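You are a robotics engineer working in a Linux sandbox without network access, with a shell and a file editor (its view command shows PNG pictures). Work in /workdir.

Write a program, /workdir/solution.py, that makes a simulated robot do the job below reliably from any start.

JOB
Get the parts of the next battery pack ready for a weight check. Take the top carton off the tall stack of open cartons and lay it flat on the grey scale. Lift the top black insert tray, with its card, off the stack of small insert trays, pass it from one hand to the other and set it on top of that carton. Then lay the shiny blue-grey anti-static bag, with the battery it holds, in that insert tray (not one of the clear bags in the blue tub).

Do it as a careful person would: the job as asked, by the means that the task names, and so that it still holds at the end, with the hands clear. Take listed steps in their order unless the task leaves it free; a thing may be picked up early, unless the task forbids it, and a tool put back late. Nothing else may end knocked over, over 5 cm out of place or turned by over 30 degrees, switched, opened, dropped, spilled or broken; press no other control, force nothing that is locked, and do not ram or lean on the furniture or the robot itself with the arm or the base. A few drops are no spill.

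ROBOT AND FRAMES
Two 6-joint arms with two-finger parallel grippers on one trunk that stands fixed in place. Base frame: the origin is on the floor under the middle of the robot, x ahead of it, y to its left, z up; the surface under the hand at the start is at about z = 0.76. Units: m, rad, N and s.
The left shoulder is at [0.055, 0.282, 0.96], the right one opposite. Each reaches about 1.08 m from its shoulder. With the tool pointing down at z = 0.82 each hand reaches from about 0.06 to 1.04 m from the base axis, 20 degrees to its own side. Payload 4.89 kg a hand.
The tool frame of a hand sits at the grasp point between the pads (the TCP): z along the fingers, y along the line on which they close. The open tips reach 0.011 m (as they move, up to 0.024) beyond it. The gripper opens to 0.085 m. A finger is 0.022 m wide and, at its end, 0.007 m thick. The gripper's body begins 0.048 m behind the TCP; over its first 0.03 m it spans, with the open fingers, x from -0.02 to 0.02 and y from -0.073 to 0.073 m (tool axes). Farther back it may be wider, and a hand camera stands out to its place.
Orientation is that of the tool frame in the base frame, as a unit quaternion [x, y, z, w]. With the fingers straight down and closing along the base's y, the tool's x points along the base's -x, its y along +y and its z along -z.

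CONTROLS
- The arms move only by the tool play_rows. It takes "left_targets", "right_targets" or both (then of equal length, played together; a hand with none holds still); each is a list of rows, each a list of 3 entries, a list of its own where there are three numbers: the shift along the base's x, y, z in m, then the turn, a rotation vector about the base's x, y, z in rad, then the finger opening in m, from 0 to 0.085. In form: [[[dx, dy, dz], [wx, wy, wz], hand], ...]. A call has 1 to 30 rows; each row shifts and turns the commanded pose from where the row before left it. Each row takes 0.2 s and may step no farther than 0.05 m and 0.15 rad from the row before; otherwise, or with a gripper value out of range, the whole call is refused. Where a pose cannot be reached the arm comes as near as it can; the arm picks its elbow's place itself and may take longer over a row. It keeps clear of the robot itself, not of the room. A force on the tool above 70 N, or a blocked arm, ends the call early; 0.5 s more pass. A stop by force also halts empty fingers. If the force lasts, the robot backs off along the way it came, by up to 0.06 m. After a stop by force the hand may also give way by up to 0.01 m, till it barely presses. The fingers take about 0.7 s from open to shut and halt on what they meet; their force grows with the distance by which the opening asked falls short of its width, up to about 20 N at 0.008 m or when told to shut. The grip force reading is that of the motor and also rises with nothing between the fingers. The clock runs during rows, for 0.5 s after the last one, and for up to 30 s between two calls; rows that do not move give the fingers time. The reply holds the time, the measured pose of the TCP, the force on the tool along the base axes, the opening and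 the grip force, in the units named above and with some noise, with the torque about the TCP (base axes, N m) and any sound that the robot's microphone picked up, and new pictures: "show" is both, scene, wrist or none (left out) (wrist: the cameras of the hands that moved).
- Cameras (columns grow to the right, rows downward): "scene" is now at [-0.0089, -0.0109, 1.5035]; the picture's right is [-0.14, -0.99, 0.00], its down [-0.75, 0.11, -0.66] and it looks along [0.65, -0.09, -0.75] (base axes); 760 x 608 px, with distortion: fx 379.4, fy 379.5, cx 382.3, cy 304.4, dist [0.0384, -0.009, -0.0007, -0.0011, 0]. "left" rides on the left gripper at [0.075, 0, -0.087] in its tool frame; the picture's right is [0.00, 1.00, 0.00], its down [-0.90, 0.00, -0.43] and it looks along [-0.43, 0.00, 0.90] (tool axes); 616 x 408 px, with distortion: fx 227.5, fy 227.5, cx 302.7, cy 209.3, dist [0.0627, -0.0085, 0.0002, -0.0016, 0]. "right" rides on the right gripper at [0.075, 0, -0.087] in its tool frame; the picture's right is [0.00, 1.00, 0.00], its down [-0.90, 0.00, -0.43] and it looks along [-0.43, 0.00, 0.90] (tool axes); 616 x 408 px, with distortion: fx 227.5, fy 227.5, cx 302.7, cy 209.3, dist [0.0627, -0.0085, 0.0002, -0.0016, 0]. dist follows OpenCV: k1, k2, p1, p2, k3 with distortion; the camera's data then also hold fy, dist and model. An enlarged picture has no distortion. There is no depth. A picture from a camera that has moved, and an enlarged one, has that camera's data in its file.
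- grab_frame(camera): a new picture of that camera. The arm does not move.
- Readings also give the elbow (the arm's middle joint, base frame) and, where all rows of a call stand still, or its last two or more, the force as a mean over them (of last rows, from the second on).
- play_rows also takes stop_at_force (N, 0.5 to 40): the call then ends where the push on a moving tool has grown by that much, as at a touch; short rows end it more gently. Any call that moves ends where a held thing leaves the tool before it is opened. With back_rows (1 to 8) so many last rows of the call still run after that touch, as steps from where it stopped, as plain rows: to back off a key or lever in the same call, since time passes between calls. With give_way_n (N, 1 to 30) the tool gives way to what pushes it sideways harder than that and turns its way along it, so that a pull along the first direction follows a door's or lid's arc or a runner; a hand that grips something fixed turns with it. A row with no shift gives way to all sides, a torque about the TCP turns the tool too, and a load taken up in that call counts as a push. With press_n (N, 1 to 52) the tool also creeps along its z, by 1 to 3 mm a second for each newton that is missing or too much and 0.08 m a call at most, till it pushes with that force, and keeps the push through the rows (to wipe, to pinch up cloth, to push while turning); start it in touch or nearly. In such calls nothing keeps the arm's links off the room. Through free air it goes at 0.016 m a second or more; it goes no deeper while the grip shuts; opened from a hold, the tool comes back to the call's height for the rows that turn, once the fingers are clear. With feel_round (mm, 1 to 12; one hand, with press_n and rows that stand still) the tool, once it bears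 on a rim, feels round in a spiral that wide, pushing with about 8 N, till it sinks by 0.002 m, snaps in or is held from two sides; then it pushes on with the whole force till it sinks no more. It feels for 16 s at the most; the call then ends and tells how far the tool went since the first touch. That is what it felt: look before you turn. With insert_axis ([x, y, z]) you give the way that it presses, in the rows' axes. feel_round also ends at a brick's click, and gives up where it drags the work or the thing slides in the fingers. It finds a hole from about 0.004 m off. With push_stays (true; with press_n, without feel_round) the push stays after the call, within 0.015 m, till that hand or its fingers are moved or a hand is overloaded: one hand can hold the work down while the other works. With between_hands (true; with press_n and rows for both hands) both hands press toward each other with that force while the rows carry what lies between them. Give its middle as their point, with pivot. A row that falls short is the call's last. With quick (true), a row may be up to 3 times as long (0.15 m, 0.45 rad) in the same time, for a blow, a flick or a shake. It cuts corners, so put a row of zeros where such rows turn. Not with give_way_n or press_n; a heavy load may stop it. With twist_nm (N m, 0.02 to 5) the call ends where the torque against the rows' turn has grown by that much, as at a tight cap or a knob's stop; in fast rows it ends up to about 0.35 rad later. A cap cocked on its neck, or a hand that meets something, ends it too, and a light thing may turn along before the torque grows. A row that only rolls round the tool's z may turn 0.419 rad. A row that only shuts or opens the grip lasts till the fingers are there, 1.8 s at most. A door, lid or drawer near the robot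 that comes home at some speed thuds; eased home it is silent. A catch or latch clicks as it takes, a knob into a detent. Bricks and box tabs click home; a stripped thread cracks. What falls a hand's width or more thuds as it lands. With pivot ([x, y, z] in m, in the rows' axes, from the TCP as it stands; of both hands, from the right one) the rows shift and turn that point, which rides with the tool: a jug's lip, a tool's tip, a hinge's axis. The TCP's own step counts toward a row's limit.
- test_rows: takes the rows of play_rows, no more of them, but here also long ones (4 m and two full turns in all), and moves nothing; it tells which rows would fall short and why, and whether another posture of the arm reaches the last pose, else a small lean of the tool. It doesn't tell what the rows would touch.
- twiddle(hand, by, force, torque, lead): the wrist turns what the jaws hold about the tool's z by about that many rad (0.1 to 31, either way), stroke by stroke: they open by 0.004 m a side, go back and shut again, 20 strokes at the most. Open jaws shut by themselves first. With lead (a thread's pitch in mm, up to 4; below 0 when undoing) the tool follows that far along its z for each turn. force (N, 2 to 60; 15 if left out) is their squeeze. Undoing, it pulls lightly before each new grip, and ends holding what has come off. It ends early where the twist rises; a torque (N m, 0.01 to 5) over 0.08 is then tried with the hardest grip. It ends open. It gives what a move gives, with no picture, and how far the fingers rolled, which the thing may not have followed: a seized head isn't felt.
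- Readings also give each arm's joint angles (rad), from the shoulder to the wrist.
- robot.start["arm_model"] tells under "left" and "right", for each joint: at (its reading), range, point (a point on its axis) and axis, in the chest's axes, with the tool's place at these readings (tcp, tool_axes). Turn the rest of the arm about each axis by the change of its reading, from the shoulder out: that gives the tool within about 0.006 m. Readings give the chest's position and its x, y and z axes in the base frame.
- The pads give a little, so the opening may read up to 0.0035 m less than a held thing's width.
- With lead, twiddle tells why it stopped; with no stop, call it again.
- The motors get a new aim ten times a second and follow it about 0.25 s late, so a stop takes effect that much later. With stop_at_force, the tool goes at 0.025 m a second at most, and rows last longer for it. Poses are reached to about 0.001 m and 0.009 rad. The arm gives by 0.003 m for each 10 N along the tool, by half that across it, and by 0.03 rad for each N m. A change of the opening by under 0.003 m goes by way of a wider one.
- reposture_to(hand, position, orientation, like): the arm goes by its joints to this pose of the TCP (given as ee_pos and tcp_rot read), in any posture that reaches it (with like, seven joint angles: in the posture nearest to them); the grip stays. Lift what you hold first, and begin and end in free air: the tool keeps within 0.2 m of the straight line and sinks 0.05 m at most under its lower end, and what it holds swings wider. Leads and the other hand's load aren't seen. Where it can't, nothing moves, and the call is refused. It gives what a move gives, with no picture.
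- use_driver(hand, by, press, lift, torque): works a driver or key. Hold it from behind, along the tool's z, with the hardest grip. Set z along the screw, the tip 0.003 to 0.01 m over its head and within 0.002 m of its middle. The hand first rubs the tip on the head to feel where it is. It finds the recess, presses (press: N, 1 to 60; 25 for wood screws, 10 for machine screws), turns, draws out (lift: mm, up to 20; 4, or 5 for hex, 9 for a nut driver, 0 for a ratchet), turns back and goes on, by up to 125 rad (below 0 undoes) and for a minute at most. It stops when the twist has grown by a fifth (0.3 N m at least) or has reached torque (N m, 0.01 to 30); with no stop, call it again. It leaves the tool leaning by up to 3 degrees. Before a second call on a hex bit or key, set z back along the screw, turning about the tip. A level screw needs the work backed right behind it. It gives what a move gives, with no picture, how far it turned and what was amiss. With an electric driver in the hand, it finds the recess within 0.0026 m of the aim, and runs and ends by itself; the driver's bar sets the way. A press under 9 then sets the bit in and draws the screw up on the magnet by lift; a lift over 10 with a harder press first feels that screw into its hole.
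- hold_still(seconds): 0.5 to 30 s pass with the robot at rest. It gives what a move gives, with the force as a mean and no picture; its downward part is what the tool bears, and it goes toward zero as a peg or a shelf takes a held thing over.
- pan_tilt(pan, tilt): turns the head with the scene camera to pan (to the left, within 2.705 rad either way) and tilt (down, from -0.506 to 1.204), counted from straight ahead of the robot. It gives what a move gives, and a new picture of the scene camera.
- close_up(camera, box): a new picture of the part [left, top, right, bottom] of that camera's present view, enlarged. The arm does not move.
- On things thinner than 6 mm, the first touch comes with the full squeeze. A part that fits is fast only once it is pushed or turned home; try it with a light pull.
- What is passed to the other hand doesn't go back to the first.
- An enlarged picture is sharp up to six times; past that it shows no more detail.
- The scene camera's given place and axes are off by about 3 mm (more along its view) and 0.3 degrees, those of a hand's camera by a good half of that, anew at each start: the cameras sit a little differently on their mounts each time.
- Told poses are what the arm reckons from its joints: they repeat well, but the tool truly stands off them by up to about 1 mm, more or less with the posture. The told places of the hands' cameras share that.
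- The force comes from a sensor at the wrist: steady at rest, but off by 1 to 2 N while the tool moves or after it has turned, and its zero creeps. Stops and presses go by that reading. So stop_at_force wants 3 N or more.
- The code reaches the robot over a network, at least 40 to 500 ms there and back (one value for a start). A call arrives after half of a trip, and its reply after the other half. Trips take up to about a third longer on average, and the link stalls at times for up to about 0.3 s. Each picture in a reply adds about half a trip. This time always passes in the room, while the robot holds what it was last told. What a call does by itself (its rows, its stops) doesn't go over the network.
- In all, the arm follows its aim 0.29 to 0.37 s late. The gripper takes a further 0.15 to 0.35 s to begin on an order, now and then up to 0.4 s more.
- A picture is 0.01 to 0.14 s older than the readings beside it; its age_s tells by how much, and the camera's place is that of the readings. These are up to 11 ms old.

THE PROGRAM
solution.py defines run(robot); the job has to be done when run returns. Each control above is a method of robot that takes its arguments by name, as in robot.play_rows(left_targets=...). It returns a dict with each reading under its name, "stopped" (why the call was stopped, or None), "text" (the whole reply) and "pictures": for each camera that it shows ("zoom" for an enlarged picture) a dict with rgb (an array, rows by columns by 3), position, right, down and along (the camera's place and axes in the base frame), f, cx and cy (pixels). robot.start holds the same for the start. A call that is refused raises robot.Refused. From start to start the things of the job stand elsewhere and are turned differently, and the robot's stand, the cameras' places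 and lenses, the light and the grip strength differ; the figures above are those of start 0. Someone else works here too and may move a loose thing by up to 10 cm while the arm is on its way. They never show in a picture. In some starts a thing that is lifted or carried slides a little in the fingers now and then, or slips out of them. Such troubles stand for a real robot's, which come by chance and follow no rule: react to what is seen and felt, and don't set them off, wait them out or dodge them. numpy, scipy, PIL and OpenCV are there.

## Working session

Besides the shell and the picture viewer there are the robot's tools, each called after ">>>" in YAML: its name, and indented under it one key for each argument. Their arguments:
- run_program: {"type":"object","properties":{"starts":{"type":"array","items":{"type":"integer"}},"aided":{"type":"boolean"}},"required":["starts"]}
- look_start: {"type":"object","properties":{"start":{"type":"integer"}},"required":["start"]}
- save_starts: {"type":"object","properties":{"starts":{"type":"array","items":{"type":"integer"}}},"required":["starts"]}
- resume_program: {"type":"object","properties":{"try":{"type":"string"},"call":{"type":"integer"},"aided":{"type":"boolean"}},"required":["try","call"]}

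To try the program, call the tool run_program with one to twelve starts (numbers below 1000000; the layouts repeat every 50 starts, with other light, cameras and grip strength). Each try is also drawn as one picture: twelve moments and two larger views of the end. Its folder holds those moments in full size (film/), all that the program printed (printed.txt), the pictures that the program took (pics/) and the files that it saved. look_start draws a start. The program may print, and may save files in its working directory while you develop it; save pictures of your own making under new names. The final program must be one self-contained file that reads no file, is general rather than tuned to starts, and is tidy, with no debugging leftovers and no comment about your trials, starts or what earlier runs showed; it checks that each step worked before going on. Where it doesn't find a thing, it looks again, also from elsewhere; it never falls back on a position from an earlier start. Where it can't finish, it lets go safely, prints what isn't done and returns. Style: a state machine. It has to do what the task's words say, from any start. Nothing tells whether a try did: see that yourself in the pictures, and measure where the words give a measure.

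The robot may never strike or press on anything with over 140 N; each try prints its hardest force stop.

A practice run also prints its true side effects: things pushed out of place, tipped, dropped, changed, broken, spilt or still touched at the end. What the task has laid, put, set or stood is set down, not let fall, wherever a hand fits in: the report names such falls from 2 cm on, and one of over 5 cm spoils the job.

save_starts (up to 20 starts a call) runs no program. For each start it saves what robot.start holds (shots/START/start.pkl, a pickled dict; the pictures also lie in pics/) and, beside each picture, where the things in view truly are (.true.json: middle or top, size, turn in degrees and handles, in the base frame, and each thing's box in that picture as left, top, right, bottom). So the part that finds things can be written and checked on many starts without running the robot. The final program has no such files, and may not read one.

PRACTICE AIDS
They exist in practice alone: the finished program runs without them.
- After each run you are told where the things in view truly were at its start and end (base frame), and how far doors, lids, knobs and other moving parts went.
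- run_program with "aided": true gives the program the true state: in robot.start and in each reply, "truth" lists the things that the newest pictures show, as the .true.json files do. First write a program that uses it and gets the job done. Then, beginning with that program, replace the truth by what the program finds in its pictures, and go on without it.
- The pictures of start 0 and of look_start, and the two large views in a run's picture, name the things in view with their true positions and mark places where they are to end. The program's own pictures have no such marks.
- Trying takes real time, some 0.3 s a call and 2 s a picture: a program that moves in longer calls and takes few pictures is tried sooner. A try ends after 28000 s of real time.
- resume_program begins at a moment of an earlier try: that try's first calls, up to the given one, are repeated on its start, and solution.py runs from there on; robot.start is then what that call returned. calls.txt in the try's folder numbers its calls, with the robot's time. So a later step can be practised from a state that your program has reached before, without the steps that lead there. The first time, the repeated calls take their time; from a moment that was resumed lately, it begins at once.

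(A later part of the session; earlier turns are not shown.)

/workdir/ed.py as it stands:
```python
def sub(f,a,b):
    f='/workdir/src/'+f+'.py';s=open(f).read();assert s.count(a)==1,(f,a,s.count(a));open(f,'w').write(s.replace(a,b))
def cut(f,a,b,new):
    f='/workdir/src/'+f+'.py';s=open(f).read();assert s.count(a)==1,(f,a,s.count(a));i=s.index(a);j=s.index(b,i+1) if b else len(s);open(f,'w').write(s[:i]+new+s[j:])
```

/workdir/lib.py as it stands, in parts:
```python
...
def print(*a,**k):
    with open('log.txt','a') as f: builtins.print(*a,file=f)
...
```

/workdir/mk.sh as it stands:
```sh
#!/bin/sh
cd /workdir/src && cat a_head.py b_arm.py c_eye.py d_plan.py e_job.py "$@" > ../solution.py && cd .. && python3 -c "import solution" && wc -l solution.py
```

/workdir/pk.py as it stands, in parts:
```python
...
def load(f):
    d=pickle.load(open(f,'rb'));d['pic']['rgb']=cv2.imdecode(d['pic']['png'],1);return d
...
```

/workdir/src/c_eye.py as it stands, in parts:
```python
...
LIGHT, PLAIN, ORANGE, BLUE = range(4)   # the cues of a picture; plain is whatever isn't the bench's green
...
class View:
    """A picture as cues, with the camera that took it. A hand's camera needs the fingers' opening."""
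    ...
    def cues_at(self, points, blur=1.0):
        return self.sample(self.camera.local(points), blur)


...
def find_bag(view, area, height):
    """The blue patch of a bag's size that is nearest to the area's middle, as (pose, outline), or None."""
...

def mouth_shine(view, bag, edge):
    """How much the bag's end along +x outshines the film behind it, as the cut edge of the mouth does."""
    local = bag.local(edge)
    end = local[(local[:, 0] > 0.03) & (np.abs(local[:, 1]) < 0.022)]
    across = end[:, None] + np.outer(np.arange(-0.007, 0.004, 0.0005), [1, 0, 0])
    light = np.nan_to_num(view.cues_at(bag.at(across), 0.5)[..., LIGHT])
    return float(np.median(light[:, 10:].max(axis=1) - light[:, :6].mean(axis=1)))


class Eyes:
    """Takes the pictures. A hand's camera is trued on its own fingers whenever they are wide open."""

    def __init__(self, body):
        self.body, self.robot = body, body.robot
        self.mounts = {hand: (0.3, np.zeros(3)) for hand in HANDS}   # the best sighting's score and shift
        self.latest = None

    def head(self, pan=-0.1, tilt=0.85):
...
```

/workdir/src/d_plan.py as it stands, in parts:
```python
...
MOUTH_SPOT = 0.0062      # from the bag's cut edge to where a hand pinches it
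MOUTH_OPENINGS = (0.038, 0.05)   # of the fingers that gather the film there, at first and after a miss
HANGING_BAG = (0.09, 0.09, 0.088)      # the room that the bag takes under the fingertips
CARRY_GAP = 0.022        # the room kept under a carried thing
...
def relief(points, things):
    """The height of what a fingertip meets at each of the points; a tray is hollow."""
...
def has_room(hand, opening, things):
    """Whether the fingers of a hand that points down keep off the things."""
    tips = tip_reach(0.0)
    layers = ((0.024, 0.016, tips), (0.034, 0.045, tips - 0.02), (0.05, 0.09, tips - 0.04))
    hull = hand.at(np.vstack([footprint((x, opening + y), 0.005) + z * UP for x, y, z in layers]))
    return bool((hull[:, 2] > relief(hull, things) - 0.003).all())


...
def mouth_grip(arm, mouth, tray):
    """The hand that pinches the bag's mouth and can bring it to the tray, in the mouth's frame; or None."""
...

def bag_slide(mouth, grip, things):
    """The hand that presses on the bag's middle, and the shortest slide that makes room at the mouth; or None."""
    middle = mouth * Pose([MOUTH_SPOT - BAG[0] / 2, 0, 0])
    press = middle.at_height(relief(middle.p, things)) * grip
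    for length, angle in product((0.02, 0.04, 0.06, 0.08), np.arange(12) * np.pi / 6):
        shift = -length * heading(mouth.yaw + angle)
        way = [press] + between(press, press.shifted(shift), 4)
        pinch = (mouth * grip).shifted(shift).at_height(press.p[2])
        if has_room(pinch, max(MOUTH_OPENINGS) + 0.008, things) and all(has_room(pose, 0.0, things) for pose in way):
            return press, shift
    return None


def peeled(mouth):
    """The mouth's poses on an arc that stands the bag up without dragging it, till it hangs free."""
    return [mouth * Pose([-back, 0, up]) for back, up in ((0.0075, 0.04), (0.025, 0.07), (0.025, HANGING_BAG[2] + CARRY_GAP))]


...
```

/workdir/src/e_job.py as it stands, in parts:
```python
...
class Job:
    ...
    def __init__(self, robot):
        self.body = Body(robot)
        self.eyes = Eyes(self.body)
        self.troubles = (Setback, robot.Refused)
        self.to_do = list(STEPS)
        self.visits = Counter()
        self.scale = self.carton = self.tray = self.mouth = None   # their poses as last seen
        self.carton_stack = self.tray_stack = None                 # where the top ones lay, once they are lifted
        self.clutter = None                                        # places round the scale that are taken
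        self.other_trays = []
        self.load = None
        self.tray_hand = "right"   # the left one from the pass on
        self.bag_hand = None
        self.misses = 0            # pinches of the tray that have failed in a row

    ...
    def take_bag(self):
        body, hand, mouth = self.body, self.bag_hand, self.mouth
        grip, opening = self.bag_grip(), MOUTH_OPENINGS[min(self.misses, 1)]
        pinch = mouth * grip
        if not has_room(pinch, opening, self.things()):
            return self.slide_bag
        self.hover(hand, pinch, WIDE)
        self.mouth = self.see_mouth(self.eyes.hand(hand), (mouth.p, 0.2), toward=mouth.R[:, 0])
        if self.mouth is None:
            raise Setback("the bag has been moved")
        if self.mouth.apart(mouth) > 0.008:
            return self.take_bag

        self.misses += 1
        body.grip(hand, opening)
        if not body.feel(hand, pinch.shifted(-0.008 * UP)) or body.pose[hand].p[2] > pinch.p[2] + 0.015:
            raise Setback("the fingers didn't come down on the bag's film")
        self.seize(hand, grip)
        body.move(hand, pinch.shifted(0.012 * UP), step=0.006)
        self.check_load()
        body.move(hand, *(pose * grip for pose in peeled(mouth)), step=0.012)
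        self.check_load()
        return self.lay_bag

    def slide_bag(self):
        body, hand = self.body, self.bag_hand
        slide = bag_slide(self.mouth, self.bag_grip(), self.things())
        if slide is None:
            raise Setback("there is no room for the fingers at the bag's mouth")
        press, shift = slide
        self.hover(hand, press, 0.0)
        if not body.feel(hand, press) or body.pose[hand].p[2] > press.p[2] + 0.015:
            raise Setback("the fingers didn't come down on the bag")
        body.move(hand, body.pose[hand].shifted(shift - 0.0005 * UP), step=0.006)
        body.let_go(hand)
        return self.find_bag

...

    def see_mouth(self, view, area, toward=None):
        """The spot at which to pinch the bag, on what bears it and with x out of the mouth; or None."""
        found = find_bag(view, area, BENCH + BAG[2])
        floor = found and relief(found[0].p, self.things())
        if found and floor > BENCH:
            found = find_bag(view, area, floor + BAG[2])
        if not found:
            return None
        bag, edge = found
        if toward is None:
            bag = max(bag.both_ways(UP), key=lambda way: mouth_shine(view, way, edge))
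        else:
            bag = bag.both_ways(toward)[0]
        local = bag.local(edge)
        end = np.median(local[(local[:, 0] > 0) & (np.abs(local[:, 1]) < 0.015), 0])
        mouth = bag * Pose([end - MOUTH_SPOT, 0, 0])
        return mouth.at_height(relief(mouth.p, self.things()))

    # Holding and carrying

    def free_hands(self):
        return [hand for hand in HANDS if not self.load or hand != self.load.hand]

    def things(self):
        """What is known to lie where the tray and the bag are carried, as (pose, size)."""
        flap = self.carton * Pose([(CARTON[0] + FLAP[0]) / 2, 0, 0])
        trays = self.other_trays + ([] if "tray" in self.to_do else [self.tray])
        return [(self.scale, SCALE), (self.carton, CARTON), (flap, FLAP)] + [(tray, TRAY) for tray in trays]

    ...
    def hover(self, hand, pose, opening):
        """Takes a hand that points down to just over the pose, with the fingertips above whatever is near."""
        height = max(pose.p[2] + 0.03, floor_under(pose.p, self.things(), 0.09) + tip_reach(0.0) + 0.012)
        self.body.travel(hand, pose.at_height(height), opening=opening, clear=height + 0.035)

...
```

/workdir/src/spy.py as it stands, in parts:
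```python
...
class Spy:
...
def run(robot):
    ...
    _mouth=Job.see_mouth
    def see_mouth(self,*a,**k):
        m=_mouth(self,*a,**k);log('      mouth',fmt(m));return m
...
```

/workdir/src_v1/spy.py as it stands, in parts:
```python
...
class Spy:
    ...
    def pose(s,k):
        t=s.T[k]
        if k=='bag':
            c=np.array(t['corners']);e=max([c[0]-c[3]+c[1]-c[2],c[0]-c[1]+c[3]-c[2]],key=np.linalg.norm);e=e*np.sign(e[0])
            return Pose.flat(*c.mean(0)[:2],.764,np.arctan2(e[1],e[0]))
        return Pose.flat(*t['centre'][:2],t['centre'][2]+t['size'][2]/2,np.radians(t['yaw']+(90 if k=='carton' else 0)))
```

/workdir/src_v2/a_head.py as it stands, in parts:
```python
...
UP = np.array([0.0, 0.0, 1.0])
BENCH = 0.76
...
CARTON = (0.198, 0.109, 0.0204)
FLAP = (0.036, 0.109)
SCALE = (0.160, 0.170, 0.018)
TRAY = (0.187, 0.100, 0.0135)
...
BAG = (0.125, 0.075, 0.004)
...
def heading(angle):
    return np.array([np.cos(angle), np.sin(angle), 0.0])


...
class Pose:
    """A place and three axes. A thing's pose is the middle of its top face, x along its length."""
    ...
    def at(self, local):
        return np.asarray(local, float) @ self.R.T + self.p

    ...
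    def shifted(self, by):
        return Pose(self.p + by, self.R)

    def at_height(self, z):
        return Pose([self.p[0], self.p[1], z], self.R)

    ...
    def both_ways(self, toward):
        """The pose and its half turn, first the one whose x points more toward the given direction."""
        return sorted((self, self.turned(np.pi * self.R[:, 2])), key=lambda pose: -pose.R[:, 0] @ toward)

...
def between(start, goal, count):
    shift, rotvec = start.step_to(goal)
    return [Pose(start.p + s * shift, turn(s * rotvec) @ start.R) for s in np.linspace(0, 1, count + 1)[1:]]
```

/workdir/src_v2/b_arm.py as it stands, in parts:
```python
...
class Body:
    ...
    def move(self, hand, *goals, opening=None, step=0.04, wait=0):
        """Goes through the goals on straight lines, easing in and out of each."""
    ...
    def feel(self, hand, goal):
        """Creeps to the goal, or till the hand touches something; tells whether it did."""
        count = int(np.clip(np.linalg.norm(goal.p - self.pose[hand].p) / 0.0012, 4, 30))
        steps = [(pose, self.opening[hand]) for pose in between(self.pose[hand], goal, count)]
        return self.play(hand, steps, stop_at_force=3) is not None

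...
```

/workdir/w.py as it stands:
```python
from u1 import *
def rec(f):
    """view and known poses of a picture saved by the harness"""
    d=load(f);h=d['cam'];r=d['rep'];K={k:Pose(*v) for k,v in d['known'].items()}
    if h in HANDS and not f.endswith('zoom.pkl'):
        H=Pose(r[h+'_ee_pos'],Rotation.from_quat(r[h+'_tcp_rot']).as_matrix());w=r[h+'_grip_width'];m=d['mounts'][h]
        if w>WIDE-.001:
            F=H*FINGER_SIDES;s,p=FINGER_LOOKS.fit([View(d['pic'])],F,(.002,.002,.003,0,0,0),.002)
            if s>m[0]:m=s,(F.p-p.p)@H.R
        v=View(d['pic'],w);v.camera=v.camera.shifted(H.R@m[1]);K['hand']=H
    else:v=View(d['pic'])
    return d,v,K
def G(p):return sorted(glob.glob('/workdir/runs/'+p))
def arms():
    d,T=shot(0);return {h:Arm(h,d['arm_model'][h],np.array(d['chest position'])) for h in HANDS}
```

```bash
cd /workdir && python3 - <<'E'
from ed import *
cut('c_eye','def mouth_shine(','class Eyes:','''def mouth_signs(view, bag, edge):
    """How much the bag's end along +x looks like its mouth: a cut edge that outshines the film, or gathered film."""
    local = bag.local(edge)
    end = local[local[:, 0] > 0.035]
    across = end[np.abs(end[:, 1]) < 0.022, None] + np.outer(np.arange(-0.007, 0.004, 0.0005), [1, 0, 0])
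    light = np.nan_to_num(view.cues_at(bag.at(across), 0.5)[..., LIGHT])
    shine = np.median(light[:, 10:].max(axis=1) - light[:, :6].mean(axis=1))
    return shine + 15 * max(0.0, 0.9 - np.ptp(end[:, 1]) / BAG[1])


''')
sub('e_job','mouth_shine','mouth_signs')
cut('e_job','    def see_mouth(','    # Holding and carrying','''    def see_mouth(self, view, area, toward=None):
        """The spot at which to pinch the bag, on what bears it and with x out of the mouth; or None."""
        found = find_bag(view, area, BENCH + BAG[2])
        floor = found and relief(found[0].at([[-0.04, 0, 0], [0, 0, 0], [0.04, 0, 0]]), self.things()).min()
        if found and floor > BENCH:
            found = find_bag(view, area, floor + BAG[2])
        if not found:
            return None
        bag, edge = found
        if toward is None:
            bag = max(bag.both_ways(UP), key=lambda way: mouth_signs(view, way, edge))
        else:
            bag = bag.both_ways(toward)[0]
        local = bag.local(edge)
        end = np.median(local[(local[:, 0] > 0) & (np.abs(local[:, 1]) < 0.015), 0])
        return bag * Pose([end - MOUTH_SPOT, 0, -BAG[2]])

''')
E
python3 - <<'E'
from w import *
R=[]
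for f in G('02[0-5]*/*find_bag*.pkl'):
    if '025_start51' in f or '025_start57' in f:continue
    d=load(f);h=d['cam'];v=View(d['pic'],.085 if h!='scene' else None)
    a=find_bag(v,(np.r_[d['rep'][h+'_ee_pos'][:2],.76],.2) if h!='scene' else (np.array([.55,0,.76]),.8),.764)
    s=[mouth_signs(v,b,a[1]) for b in a[0].both_ways([-1,0,0])];R.append((h=='scene',s[0]-s[1]))
R=np.array(R);print(np.sort(R[R[:,0]==0,1]).round(1));print(np.sort(R[R[:,0]==1,1]).round(1))
E
for d in runs/02[1-5]_*; do echo $(basename $d) $(sed -n '/== take_bag/,/== lay_bag/p' $d/log.txt | grep -E '^[0-9]' | tail -3 | head -2 | sed 's/.*, \([0-9.]*\)\] F/\1/') ; done
```

```text
[2.2 2.2 2.3 2.3 2.3 2.3 2.4 2.4 2.5 2.6 2.6 2.6 2.7 2.7 2.7 2.7 2.8 2.8 2.8 2.9 2.9 2.9 3.  3.1 3.2 3.6]
[0.2 0.6 0.8 0.8 0.8 0.9 0.9 0.9 1.  1.  1.1 1.1 1.1 1.2 1.2 1.2 1.2 1.2 1.3 1.3 1.3 1.3 1.4 1.5 1.7 1.9]
021_start0 0.7856 [3.3, -1.1, 4.4] w 0.0028 0.796 [0.3, -0.2, -0.5] w 0.0016
021_start1 0.7855 [0.7, -1.1, 5.8] w 0.0028 0.7956 [-0.1, -0.2, -0.9] w 0.0015
021_start10
021_start2 0.7851 [1.5, 1.3, 5.9] w 0.0042 0.7968 [0.2, 0.0, -0.9] w 0.0015
021_start3 0.7854 [1.1, -2.7, 5.8] w 0.0044 0.7962 [-0.4, -0.4, -0.2] w 0.0016
021_start4 0.7853 [1.1, -2.2, 6.7] w 0.0024 0.7957 [-0.6, -0.2, -0.5] w 0.0017
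021_start5 0.7855 [2.5, -2.4, 5.9] w 0.0024 0.7962 [0.0, 0.6, 0.1] w 0.0016
021_start6 0.7844 [1.9, 0.4, 5.6] w 0.0021 0.7961 [0.1, 0.5, -0.5] w 0.0018
021_start7 0.7853 [0.9, -2.1, 5.3] w 0.0036 0.7962 [0.4, 0.3, -0.5] w 0.0015
021_start8 0.7847 [1.4, -1.9, 5.7] w 0.0016 0.796 [-0.3, 0.1, -0.6] w 0.0016
022_start10 0.7848 [1.2, -0.8, 6.0] w 0.0011 0.796 [-0.4, -0.6, -0.5] w 0.0011
022_start11 0.7846 [1.0, 0.2, 5.1] w 0.0012 0.7962 [-0.5, 0.2, -0.7] w 0.0012
022_start16 0.7851 [0.9, -0.4, 5.5] w 0.0039 0.796 [0.7, 0.0, -0.8] w 0.0016
022_start20
022_start21 0.7854 [1.3, -0.8, 6.9] w 0.0032 0.7964 [0.3, -0.5, -0.8] w 0.0016
022_start22 0.785 [1.1, -1.2, 5.0] w 0.0048 0.7959 [0.4, 0.6, -1.0] w 0.0015
022_start26 0.7851 [1.7, 0.8, 5.5] w 0.0041 0.7961 [0.9, 0.8, -1.0] w 0.0017
022_start29 0.7852 [0.8, -1.3, 6.2] w 0.0013 0.7959 [-0.4, 0.4, -1.1] w 0.0013
022_start56 0.785 [3.1, -1.7, 6.8] w 0.0064 0.7962 [0.3, 0.4, -1.7] w 0.0016
022_start58 0.7844 [1.0, -0.2, 5.1] w 0.0037 0.7955 [-0.1, -0.3, -0.8] w 0.0021
023_start56
024_start56
025_start20 0.7851 [1.3, -1.1, 4.6] w 0.0053 0.7965 [0.1, 0.1, -1.1] w 0.0015
025_start50 0.7852 [0.8, -3.1, 5.4] w 0.0036 0.796 [0.5, -0.3, -1.3] w 0.0016
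025_start51 0.8189 [0.0, 0.5, 0.0] w 0.0851 0.8643 [0.5, 1.1, -0.6] w 0.0851
025_start52 0.7851 [2.2, -1.6, 5.6] w 0.0015 0.7964 [0.2, -0.6, -0.1] w 0.0015
025_start53 0.785 [2.1, -0.9, 5.5] w 0.0015 0.7956 [0.7, 0.0, -0.7] w 0.0015
025_start54 0.7851 [1.9, -1.1, 4.7] w 0.0016 0.7961 [1.1, 0.0, -1.2] w 0.0016
025_start55 0.785 [2.5, -0.9, 5.1] w 0.0039 0.7961 [0.5, -0.4, -0.9] w 0.0016
025_start57 0.7851 [1.1, -1.0, 2.8] w 0.0017 0.7955 [-0.5, 0.6, -0.7] w 0.0017sed: can't read runs/023_start56/log.txt: No such file or directory
sed: can't read runs/024_start56/log.txt: No such file or directory
```

```bash
cd /workdir && python3 - <<'E'
from ed import *
sub('d_plan','''MOUTH_OPENINGS = (0.038, 0.05)   # of the fingers that gather the film there, at first and after a miss
''','''MOUTH_OPENINGS = (0.038, 0.044, 0.05)   # of the fingers that gather the film there, wider after each miss
''')
cut('d_plan','def bag_slide(','def peeled','''def bag_slide(mouth, grip, things):
    """The hand that presses on the bag's middle, and the shortest slide that makes room at the mouth; or None."""
    middle = mouth * Pose([-BAG[0] / 2, 0, 0])
    floor = relief(middle.p, things)
    press = middle.at_height(floor) * grip
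    for length, angle in product((0.025, 0.05, 0.075), (0.0, 0.6, -0.6, 1.2, -1.2, 1.8, -1.8)):
        shift = -length * heading(mouth.yaw + angle)
        goal = mouth.shifted(0.7 * shift).at_height(floor)
        way = [press] + between(press, press.shifted(shift), 4)
        if (relief(goal.p, things) == floor and has_room(goal * grip, MOUTH_OPENINGS[-1], things)
                and all(has_room(pose, 0.0, things) for pose in way)):
            return press, shift
    return None


''')
sub('e_job','MOUTH_OPENINGS[min(self.misses, 1)]','MOUTH_OPENINGS[min(self.misses, 2)]')
sub('e_job','pose.p[2] + 0.03, floor_under','pose.p[2] + 0.027, floor_under')
sub('e_job','pinches of the tray that have failed in a row','pinches that have failed in a row')
sub('b_arm','int(np.clip(np.linalg.norm(goal.p - self.pose[hand].p) / 0.0012, 4, 30))','max(4, int(np.linalg.norm(goal.p - self.pose[hand].p) / 0.0012))')
sub('e_job','''        if not body.feel(hand, press) or body.pose[hand].p[2] > press.p[2] + 0.015:''','''        if not body.feel(hand, press.shifted(-0.004 * UP)) or body.pose[hand].p[2] > press.p[2] + 0.025:''')
E
./mk.sh spy.py res.py
```

```text
1531 solution.py
```

>>> resume_program:
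  try: "025_start51"
  call: 138
  aided: true

```text
start 51: the program ran to its end; ended at 379 s after 57 calls; force stops 0; side effects: none; picture: runs/027_start51/film.png
truly, at the start (base frame, m): battery carton middle [0.76, 0.302, 0.954], turned -90.0 degrees; check scale middle [0.387, -0.06, 0.769], turned 171.0 degrees; insert tray middle [0.877, -0.107, 0.807], turned -94.0 degrees; front filled anti-static bag middle [0.716, 0.031, 0.764]; insert top [0.877, -0.105, 0.803], turned -94.0 degrees; battery carton middle [0.79, 0.325, 0.934], turned -88.0 degrees; battery carton middle [0.785, 0.309, 0.913], turned -90.0 degrees; battery carton middle [0.788, 0.32, 0.893], turned -97.0 degrees; dust flap middle [0.869, 0.356, 0.955], turned to 89.3 degrees (shut 0.0, open 150.0); battery carton middle [0.792, 0.324, 0.872], turned -101.0 degrees; battery carton middle [0.788, 0.33, 0.852], turned -105.0 degrees; tuck tongue middle [0.884, 0.302, 0.95], turned to 75.4 degrees (shut -20.0, open 90.0); battery carton middle [0.814, 0.337, 0.831], turned -106.0 degrees; tuck tongue middle [0.914, 0.329, 0.928], turned to 78.8 degrees (shut -20.0, open 90.0); battery carton middle [0.811, 0.339, 0.811], turned -105.0 degrees; battery carton middle [0.8, 0.334, 0.791], turned -104.0 degrees
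truly, at the end (base frame, m): battery carton middle [0.389, -0.066, 0.788], turned -82.0 degrees; check scale middle [0.387, -0.06, 0.769], turned 171.0 degrees; insert tray middle [0.387, -0.068, 0.805], turned -171.0 degrees; front filled anti-static bag middle [0.535, -0.024, 0.784]; insert top [0.389, -0.068, 0.801], turned -171.0 degrees
truly, parts that move: dust flap turns from 0 (shut) to 150 (open) degrees: 89.3 at the start, 89.3 to 89.3 on the way, 89.3 at the end; tuck tongue turns from -20 (shut) to 90 (open) degrees: 75.4 at the start, 75.4 to 75.4 on the way, 75.4 at the end; tuck tongue turns from -20 (shut) to 90 (open) degrees: 78.8 at the start, 78.8 to 78.8 on the way, 78.8 at the end; dust flap turns from 0 (shut) to 150 (open) degrees: 89.3 at the start, 89.3 to 89.3 on the way, 89.3 at the end; tuck tongue turns from -20 (shut) to 90 (open) degrees: 77.2 at the start, 77.2 to 77.2 on the way, 77.2 at the end; dust flap turns from 0 (shut) to 150 (open) degrees: 77.3 at the start, 77.3 to 77.3 on the way, 77.3 at the end; carton lid turns from 0 (shut) to 175 (open) degrees: 97 at the start, 97 to 97 on the way, 97 at the end; check scale tare button slides from 0 (shut) to 2 (open) mm: -0 at the start, -0 to -0 on the way, -0 at the end
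Setback in slide_bag: there is no room for the fingers at the bag's mouth
Setback in slide_bag: there is no room for the fingers at the bag's mouth
Setback in slide_bag: there is no room for the fingers at the bag's mouth
Setback in slide_bag: there is no room for the fingers at the bag's mouth
Setback in slide_bag: there is no room for the fingers at the bag's mouth
Setback in slide_bag: there is no room for the fingers at the bag's mouth
Setback in slide_bag: there is no room for the fingers at the bag's mouth
Not done: lay the anti-static bag in the insert tray.
```

```bash
cd /workdir && grep mouth runs/027_start51/log.txt | head -4; python3 - <<'E'
from ed import *
cut('d_plan','def bag_slide(','def peeled','''def bag_slide(mouth, grip, things):
    """The hand that presses on the bag, and the shortest slide that makes room at its mouth; or None."""
    for length, angle, back in product((0.025, 0.05, 0.075, 0.1), (0.0, 0.6, -0.6, 1.2, -1.2), (0.09, 0.06)):
        spot, shift = mouth * Pose([-back, 0, 0]), -length * heading(mouth.yaw + angle)
        floor = relief(spot.p, things)
        press, goal = spot.at_height(floor) * grip, mouth.shifted(0.7 * shift).at_height(floor)
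        way = [press] + between(press, press.shifted(shift), 4)
        if (relief(goal.p, things) == floor and has_room(goal * grip, MOUTH_OPENINGS[-1], things)
                and all(has_room(pose, 0.0, things) for pose in way)):
            return press, shift
    return None


''')
E
./mk.sh spy.py res.py; python3 - <<'E'
from w import *
d=load(G('027*/*find_bag_right.pkl')[1]);K={k:Pose(*v) for k,v in d['known'].items()}
flap=K['carton']*Pose([(CARTON[0]+FLAP[0])/2,0,0]);th=[(K['scale'],SCALE),(K['carton'],CARTON),(flap,FLAP),(K['tray'],TRAY)]
m=K['mouth'];s=bag_slide(m,mouth_grip(arms()['right'],m,K['tray']),th);print(m.p,s and (s[0].p,s[1]))
E
```

```text
      mouth (0.5311 -0.0426 0.7600 y-140.9 t0.0)
      mouth (0.4832 -0.0357 0.7600 y-164.6 t0.0)
      mouth (0.5303 -0.0423 0.7600 y-141.8 t0.0)
      mouth (0.4834 -0.0360 0.7600 y-164.4 t0.0)
1529 solution.py
[ 0.483 -0.036  0.76 ] (array([ 0.57 , -0.012,  0.784]), array([ 0.096,  0.027, -0.   ]))
```

>>> resume_program:
  try: "025_start51"
  call: 138
  aided: true

```text
start 51: the program ran to its end; ended at 505 s after 85 calls; force stops 0; side effects: none; picture: runs/028_start51/film.png
truly, at the start (base frame, m): battery carton middle [0.76, 0.302, 0.954], turned -90.0 degrees; check scale middle [0.387, -0.06, 0.769], turned 171.0 degrees; insert tray middle [0.877, -0.107, 0.807], turned -94.0 degrees; front filled anti-static bag middle [0.716, 0.031, 0.764]; insert top [0.877, -0.105, 0.803], turned -94.0 degrees; battery carton middle [0.79, 0.325, 0.934], turned -88.0 degrees; battery carton middle [0.785, 0.309, 0.913], turned -90.0 degrees; battery carton middle [0.788, 0.32, 0.893], turned -97.0 degrees; dust flap middle [0.869, 0.356, 0.955], turned to 89.3 degrees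 (shut 0.0, open 150.0); battery carton middle [0.792, 0.324, 0.872], turned -101.0 degrees; battery carton middle [0.788, 0.33, 0.852], turned -105.0 degrees; tuck tongue middle [0.884, 0.302, 0.95], turned to 75.4 degrees (shut -20.0, open 90.0); battery carton middle [0.814, 0.337, 0.831], turned -106.0 degrees; tuck tongue middle [0.914, 0.329, 0.928], turned to 78.8 degrees (shut -20.0, open 90.0); battery carton middle [0.811, 0.339, 0.811], turned -105.0 degrees; battery carton middle [0.8, 0.334, 0.791], turned -104.0 degrees
truly, at the end (base frame, m): battery carton middle [0.385, -0.067, 0.788], turned -81.0 degrees; check scale middle [0.387, -0.06, 0.769], turned 171.0 degrees; insert tray middle [0.383, -0.07, 0.805], turned -171.0 degrees; front filled anti-static bag middle [0.534, -0.027, 0.771]; insert top [0.385, -0.069, 0.801], turned -171.0 degrees
truly, parts that move: dust flap turns from 0 (shut) to 150 (open) degrees: 89.3 at the start, 89.3 to 89.3 on the way, 89.3 at the end; tuck tongue turns from -20 (shut) to 90 (open) degrees: 75.4 at the start, 75.4 to 75.4 on the way, 75.4 at the end; tuck tongue turns from -20 (shut) to 90 (open) degrees: 78.8 at the start, 78.8 to 78.8 on the way, 78.8 at the end; dust flap turns from 0 (shut) to 150 (open) degrees: 89.3 at the start, 89.3 to 89.3 on the way, 89.3 at the end; tuck tongue turns from -20 (shut) to 90 (open) degrees: 77.2 at the start, 60.8 to 77.2 on the way, 60.8 at the end; dust flap turns from 0 (shut) to 150 (open) degrees: 77.3 at the start, 77.3 to 77.3 on the way, 77.3 at the end; carton lid turns from 0 (shut) to 175 (open) degrees: 97 at the start, 97 to 144.1 on the way, 144.1 at the end; check scale tare button slides from 0 (shut) to 2 (open) mm: -0 at the start, -0 to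 -0 on the way, -0 at the end
Not done: lay the anti-static bag in the insert tray.
```

```bash
cd /workdir && grep -v -E 'FINGER|pic ' runs/028_start51/log.txt | cut -c1-100 | head -48
```

```text
      TRUE carton [0.389, -0.066, 0.788] -82.0 0
      TRUE scale [0.387, -0.06, 0.769] 171.0 0
      TRUE tray [0.387, -0.068, 0.805] -171.0 0
      TRUE bag [0.535, -0.024, 0.784] None None
== find_bag call 0
1 259.3 r [0.5005, -0.42, 1.4707] F [2.1, 1.3, -1.9] w 0.0851 
      mouth (0.5311 -0.0426 0.7600 y-140.9 t0.0)
3 265.7 r [0.5757, -0.0074, 0.8535] F [0.3, -0.2, 1.3] w 0.0851 
      mouth (0.4832 -0.0356 0.7600 y-164.6 t0.0)
== take_bag call 5
6 269.2 r [0.5704, -0.0121, 0.851] F [0.0, -0.1, 0.2] w 0.0 
7 275.9 r [0.571, -0.0122, 0.8145] F [-0.3, -0.2, -0.3] w 0.0 
8 281.0 r [0.5703, -0.0122, 0.7911] F [0.7, 0.5, -0.2] w 0.0 STOP stopped in row 22 (right hand): th
      TRUE carton [0.385, -0.067, 0.788] -81.0 0
      TRUE tray [0.383, -0.07, 0.805] -171.0 0
      TRUE bag [0.534, -0.027, 0.771] None None
   ASTRAY right [ 0.0005 -0.0005  0.011 ] [-0.0034 -0.0045  0.0023]
10 286.7 r [0.6677, 0.0143, 0.7915] F [0.5, 0.4, -0.7] w 0.0 
11 288.4 r [0.6675, 0.0148, 0.7916] F [1.0, 0.0, -0.5] w 0.016 
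12 290.4 r [0.6677, 0.0153, 0.8365] F [1.0, 0.5, -0.3] w 0.016 
== find_bag call 12
13 295.8 r [0.5008, -0.4205, 1.4701] F [1.6, 1.7, -2.6] w 0.0851 
      mouth (0.5191 -0.0446 0.7600 y-145.6 t0.0)
15 302.1 r [0.5671, -0.014, 0.8531] F [0.5, 0.3, 0.5] w 0.0851 
      mouth (0.4888 -0.0454 0.7600 y-158.0 t0.0)
== take_bag call 17
18 305.4 r [0.5737, -0.0129, 0.8504] F [1.1, 0.4, -0.1] w 0.0 
19 312.1 r [0.5739, -0.0131, 0.8142] F [-0.8, 0.2, 0.1] w 0.0 
20 317.4 r [0.5737, -0.013, 0.7904] F [0.3, 0.0, 0.0] w 0.0 STOP stopped in row 23 (right hand): the
   ASTRAY right [ 0.0015 -0.0013  0.01  ] [ 0.0043 -0.0012  0.0001]
22 323.0 r [0.6674, 0.0248, 0.7906] F [-0.1, -0.3, -0.5] w 0.0 
23 324.8 r [0.6674, 0.0248, 0.7906] F [0.0, -0.4, -1.0] w 0.016 
24 326.7 r [0.6667, 0.0246, 0.8353] F [0.4, -0.3, -0.9] w 0.016 
== find_bag call 24
25 332.3 r [0.5003, -0.4202, 1.4698] F [1.8, 1.0, -2.4] w 0.0851 
      mouth (0.5191 -0.0447 0.7600 y-145.3 t0.0)
27 338.7 r [0.5665, -0.0125, 0.853] F [0.0, -0.9, 0.2] w 0.0851 
      mouth (0.4895 -0.0453 0.7600 y-157.8 t0.0)
== take_bag call 29
30 341.9 r [0.5739, -0.0106, 0.8507] F [0.4, -0.3, -0.3] w 0.0 
31 348.7 r [0.574, -0.0108, 0.8139] F [-0.1, 0.6, 0.1] w 0.0 
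32 353.9 r [0.5744, -0.0108, 0.7904] F [0.1, -0.5, 1.0] w 0.0 STOP stopped in row 23 (right hand): t
      TRUE bag [0.534, -0.027, 0.77] None None
   ASTRAY right [0.0015 0.0005 0.01  ] [ 0.      0.     -0.0013]
34 359.6 r [0.6658, 0.0268, 0.7908] F [-0.6, -0.9, -0.1] w 0.0 
      TRUE bag [0.534, -0.027, 0.771] None None
35 361.3 r [0.6658, 0.0268, 0.7907] F [-0.3, -0.6, -0.1] w 0.016 
36 363.3 r [0.6654, 0.0266, 0.8352] F [-0.1, -0.3, -0.4] w 0.016 
```

```bash
cd /workdir && python3 - <<'E'
from ed import *
sub('e_job','''        body.move(hand, body.pose[hand].shifted(shift - 0.0005 * UP), step=0.006)
''','''        press = body.pose[hand].shifted(-0.0025 * UP)
        body.move(hand, press, press.shifted(shift), step=0.006)
''')
E
./mk.sh spy.py res.py
```

```text
1530 solution.py
```

>>> resume_program:
  try: "025_start51"
  call: 138
  aided: true

```text
start 51: the program ran to its end; ended at 391 s after 52 calls; force stops 0; side effects: none; picture: runs/029_start51/film.png
truly, at the start (base frame, m): battery carton middle [0.76, 0.302, 0.954], turned -90.0 degrees; check scale middle [0.387, -0.06, 0.769], turned 171.0 degrees; insert tray middle [0.877, -0.107, 0.807], turned -94.0 degrees; front filled anti-static bag middle [0.716, 0.031, 0.764]; insert top [0.877, -0.105, 0.803], turned -94.0 degrees; battery carton middle [0.79, 0.325, 0.934], turned -88.0 degrees; battery carton middle [0.785, 0.309, 0.913], turned -90.0 degrees; battery carton middle [0.788, 0.32, 0.893], turned -97.0 degrees; dust flap middle [0.869, 0.356, 0.955], turned to 89.3 degrees (shut 0.0, open 150.0); battery carton middle [0.792, 0.324, 0.872], turned -101.0 degrees; battery carton middle [0.788, 0.33, 0.852], turned -105.0 degrees; tuck tongue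 middle [0.884, 0.302, 0.95], turned to 75.4 degrees (shut -20.0, open 90.0); battery carton middle [0.814, 0.337, 0.831], turned -106.0 degrees; tuck tongue middle [0.914, 0.329, 0.928], turned to 78.8 degrees (shut -20.0, open 90.0); battery carton middle [0.811, 0.339, 0.811], turned -105.0 degrees; battery carton middle [0.8, 0.334, 0.791], turned -104.0 degrees
truly, at the end (base frame, m): battery carton middle [0.39, -0.066, 0.788], turned -81.0 degrees; check scale middle [0.387, -0.06, 0.769], turned 171.0 degrees; insert tray middle [0.387, -0.069, 0.805], turned -171.0 degrees; front filled anti-static bag middle [0.382, -0.062, 0.809]; insert top [0.389, -0.069, 0.801], turned -171.0 degrees
truly, parts that move: dust flap turns from 0 (shut) to 150 (open) degrees: 89.3 at the start, 77.3 to 89.3 on the way, 77.3 at the end; tuck tongue turns from -20 (shut) to 90 (open) degrees: 75.4 at the start, 75.4 to 75.4 on the way, 75.4 at the end; tuck tongue turns from -20 (shut) to 90 (open) degrees: 78.8 at the start, 78.8 to 78.8 on the way, 78.8 at the end; dust flap turns from 0 (shut) to 150 (open) degrees: 89.3 at the start, 89.3 to 89.3 on the way, 89.3 at the end; tuck tongue turns from -20 (shut) to 90 (open) degrees: 77.2 at the start, 77.2 to 77.2 on the way, 77.2 at the end; dust flap turns from 0 (shut) to 150 (open) degrees: 77.3 at the start, 77.3 to 77.3 on the way, 77.3 at the end; carton lid turns from 0 (shut) to 175 (open) degrees: 97 at the start, 97 to 135.4 on the way, 135.4 at the end; check scale tare button slides from 0 (shut) to 2 (open) mm: -0 at the start, -0 to -0 on the way, -0 at the end
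The job is done.
```

```bash
cd /workdir && grep -v -E 'FINGER|pic ' runs/029_start51/log.txt | cut -c1-100 | head -60
```

```text
      TRUE carton [0.389, -0.066, 0.788] -82.0 0
      TRUE scale [0.387, -0.06, 0.769] 171.0 0
      TRUE tray [0.387, -0.068, 0.805] -171.0 0
      TRUE bag [0.535, -0.024, 0.784] None None
== find_bag call 0
1 259.3 r [0.5005, -0.42, 1.4707] F [2.1, 1.3, -1.9] w 0.0851 
      mouth (0.5311 -0.0426 0.7600 y-140.9 t0.0)
3 265.7 r [0.5757, -0.0074, 0.8536] F [0.7, 0.0, 1.4] w 0.0851 
      mouth (0.4832 -0.0357 0.7600 y-164.6 t0.0)
== take_bag call 5
6 269.1 r [0.5705, -0.0121, 0.8508] F [0.5, -0.1, 0.1] w 0.0 
7 275.9 r [0.5709, -0.0121, 0.8145] F [0.2, -0.3, -0.1] w 0.0 
8 280.9 r [0.5702, -0.0121, 0.7922] F [0.5, 0.3, 1.1] w 0.0 STOP stopped in row 22 (right hand): the
      TRUE tray [0.386, -0.068, 0.805] -171.0 0
      TRUE bag [0.534, -0.027, 0.775] None None
      TRUE tray [0.386, -0.069, 0.805] -171.0 0
   ASTRAY right [ 0.0003 -0.0003  0.0117] [-0.0034 -0.0045  0.0015]
10 286.7 r [0.6675, 0.015, 0.7893] F [0.1, 0.2, -0.4] w 0.0 
      TRUE carton [0.39, -0.066, 0.788] -81.0 0
      TRUE tray [0.387, -0.069, 0.805] -171.0 0
      TRUE bag [0.555, -0.022, 0.77] None None
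11 288.5 r [0.6675, 0.0151, 0.7894] F [0.2, -0.2, -0.4] w 0.016 
12 290.5 r [0.6673, 0.0149, 0.8347] F [0.5, 0.2, -0.8] w 0.016 
== find_bag call 12
13 296.0 r [0.5013, -0.4202, 1.4693] F [1.9, 2.1, -1.9] w 0.0851 
      mouth (0.5246 -0.0431 0.7600 y-150.7 t0.0)
15 302.4 r [0.575, -0.0152, 0.8526] F [0.5, -0.1, 0.4] w 0.0851 
      mouth (0.5088 -0.0434 0.7600 y-155.8 t0.0)
== take_bag call 17
18 305.1 r [0.5917, -0.0065, 0.8348] F [0.1, 0.1, 0.1] w 0.0 
19 311.8 r [0.592, -0.0067, 0.7989] F [0.4, -0.3, 0.3] w 0.0 
20 314.5 r [0.5925, -0.0065, 0.7896] F [-0.2, -0.2, 0.6] w 0.0 STOP stopped in row 10 (right hand): 
      TRUE bag [0.556, -0.022, 0.769] None None
   ASTRAY right [0.0016 0.0001 0.0092] [-0.0017  0.0078 -0.0009]
22 319.5 r [0.6595, 0.0243, 0.789] F [-4.1, -1.6, 4.9] w 0.0 
      TRUE bag [0.62, 0.007, 0.77] None None
23 322.1 r [0.6588, 0.0243, 0.7897] F [-0.8, 0.9, 1.3] w 0.0157 
      TRUE bag [0.62, 0.006, 0.77] None None
24 324.1 r [0.6609, 0.0246, 0.8319] F [-0.1, 0.0, -1.1] w 0.016 
      TRUE bag [0.621, 0.005, 0.769] None None
== find_bag call 24
25 329.7 r [0.4994, -0.4201, 1.4692] F [1.4, 1.8, -2.3] w 0.0851 
      mouth (0.5926 -0.0114 0.7600 y-154.6 t0.0)
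27 336.2 r [0.6437, 0.012, 0.8526] F [-0.4, 0.0, -0.3] w 0.0851 
      mouth (0.5752 -0.0144 0.7600 y-157.6 t0.0)
== take_bag call 29
30 339.5 r [0.575, -0.0153, 0.8348] F [-0.1, -0.2, -0.5] w 0.0851 
      mouth (0.5778 -0.0138 0.7600 y-157.9 t0.0)
33 343.2 r [0.5751, -0.0153, 0.8347] F [0.3, 0.0, -0.2] w 0.0383 
34 349.9 r [0.5751, -0.0151, 0.7987] F [0.0, -0.4, 0.0] w 0.0383 
      TRUE bag [0.621, 0.006, 0.769] None None
35 352.7 r [0.5747, -0.0154, 0.7887] F [-0.3, 0.3, 0.3] w 0.0383 STOP stopped in row 11 (right hand)
      TRUE bag [0.62, 0.005, 0.766] None None
   ASTRAY right [-0.0004 -0.0009  0.0124] [ 0.0043 -0.0012 -0.0016]
37 360.0 r [0.575, -0.0154, 0.7892] F [-0.2, 0.6, 1.0] w 0.0016 
      TRUE bag [0.623, 0.004, 0.767] None None
38 361.4 r [0.575, -0.0154, 0.7892] F [0.0, 0.7, 1.1] w 0.0016 
39 362.9 r [0.5759, -0.0145, 0.7967] F [-0.4, 0.2, -0.3] w 0.0016 
      TRUE bag [0.623, 0.004, 0.769] None None
40 366.9 r [0.5983, -0.0057, 0.8947] F [-0.1, 0.6, -0.6] w 0.0016 
```

```bash
cd /workdir && ./mk.sh spy.py
```

```text
1521 solution.py
```

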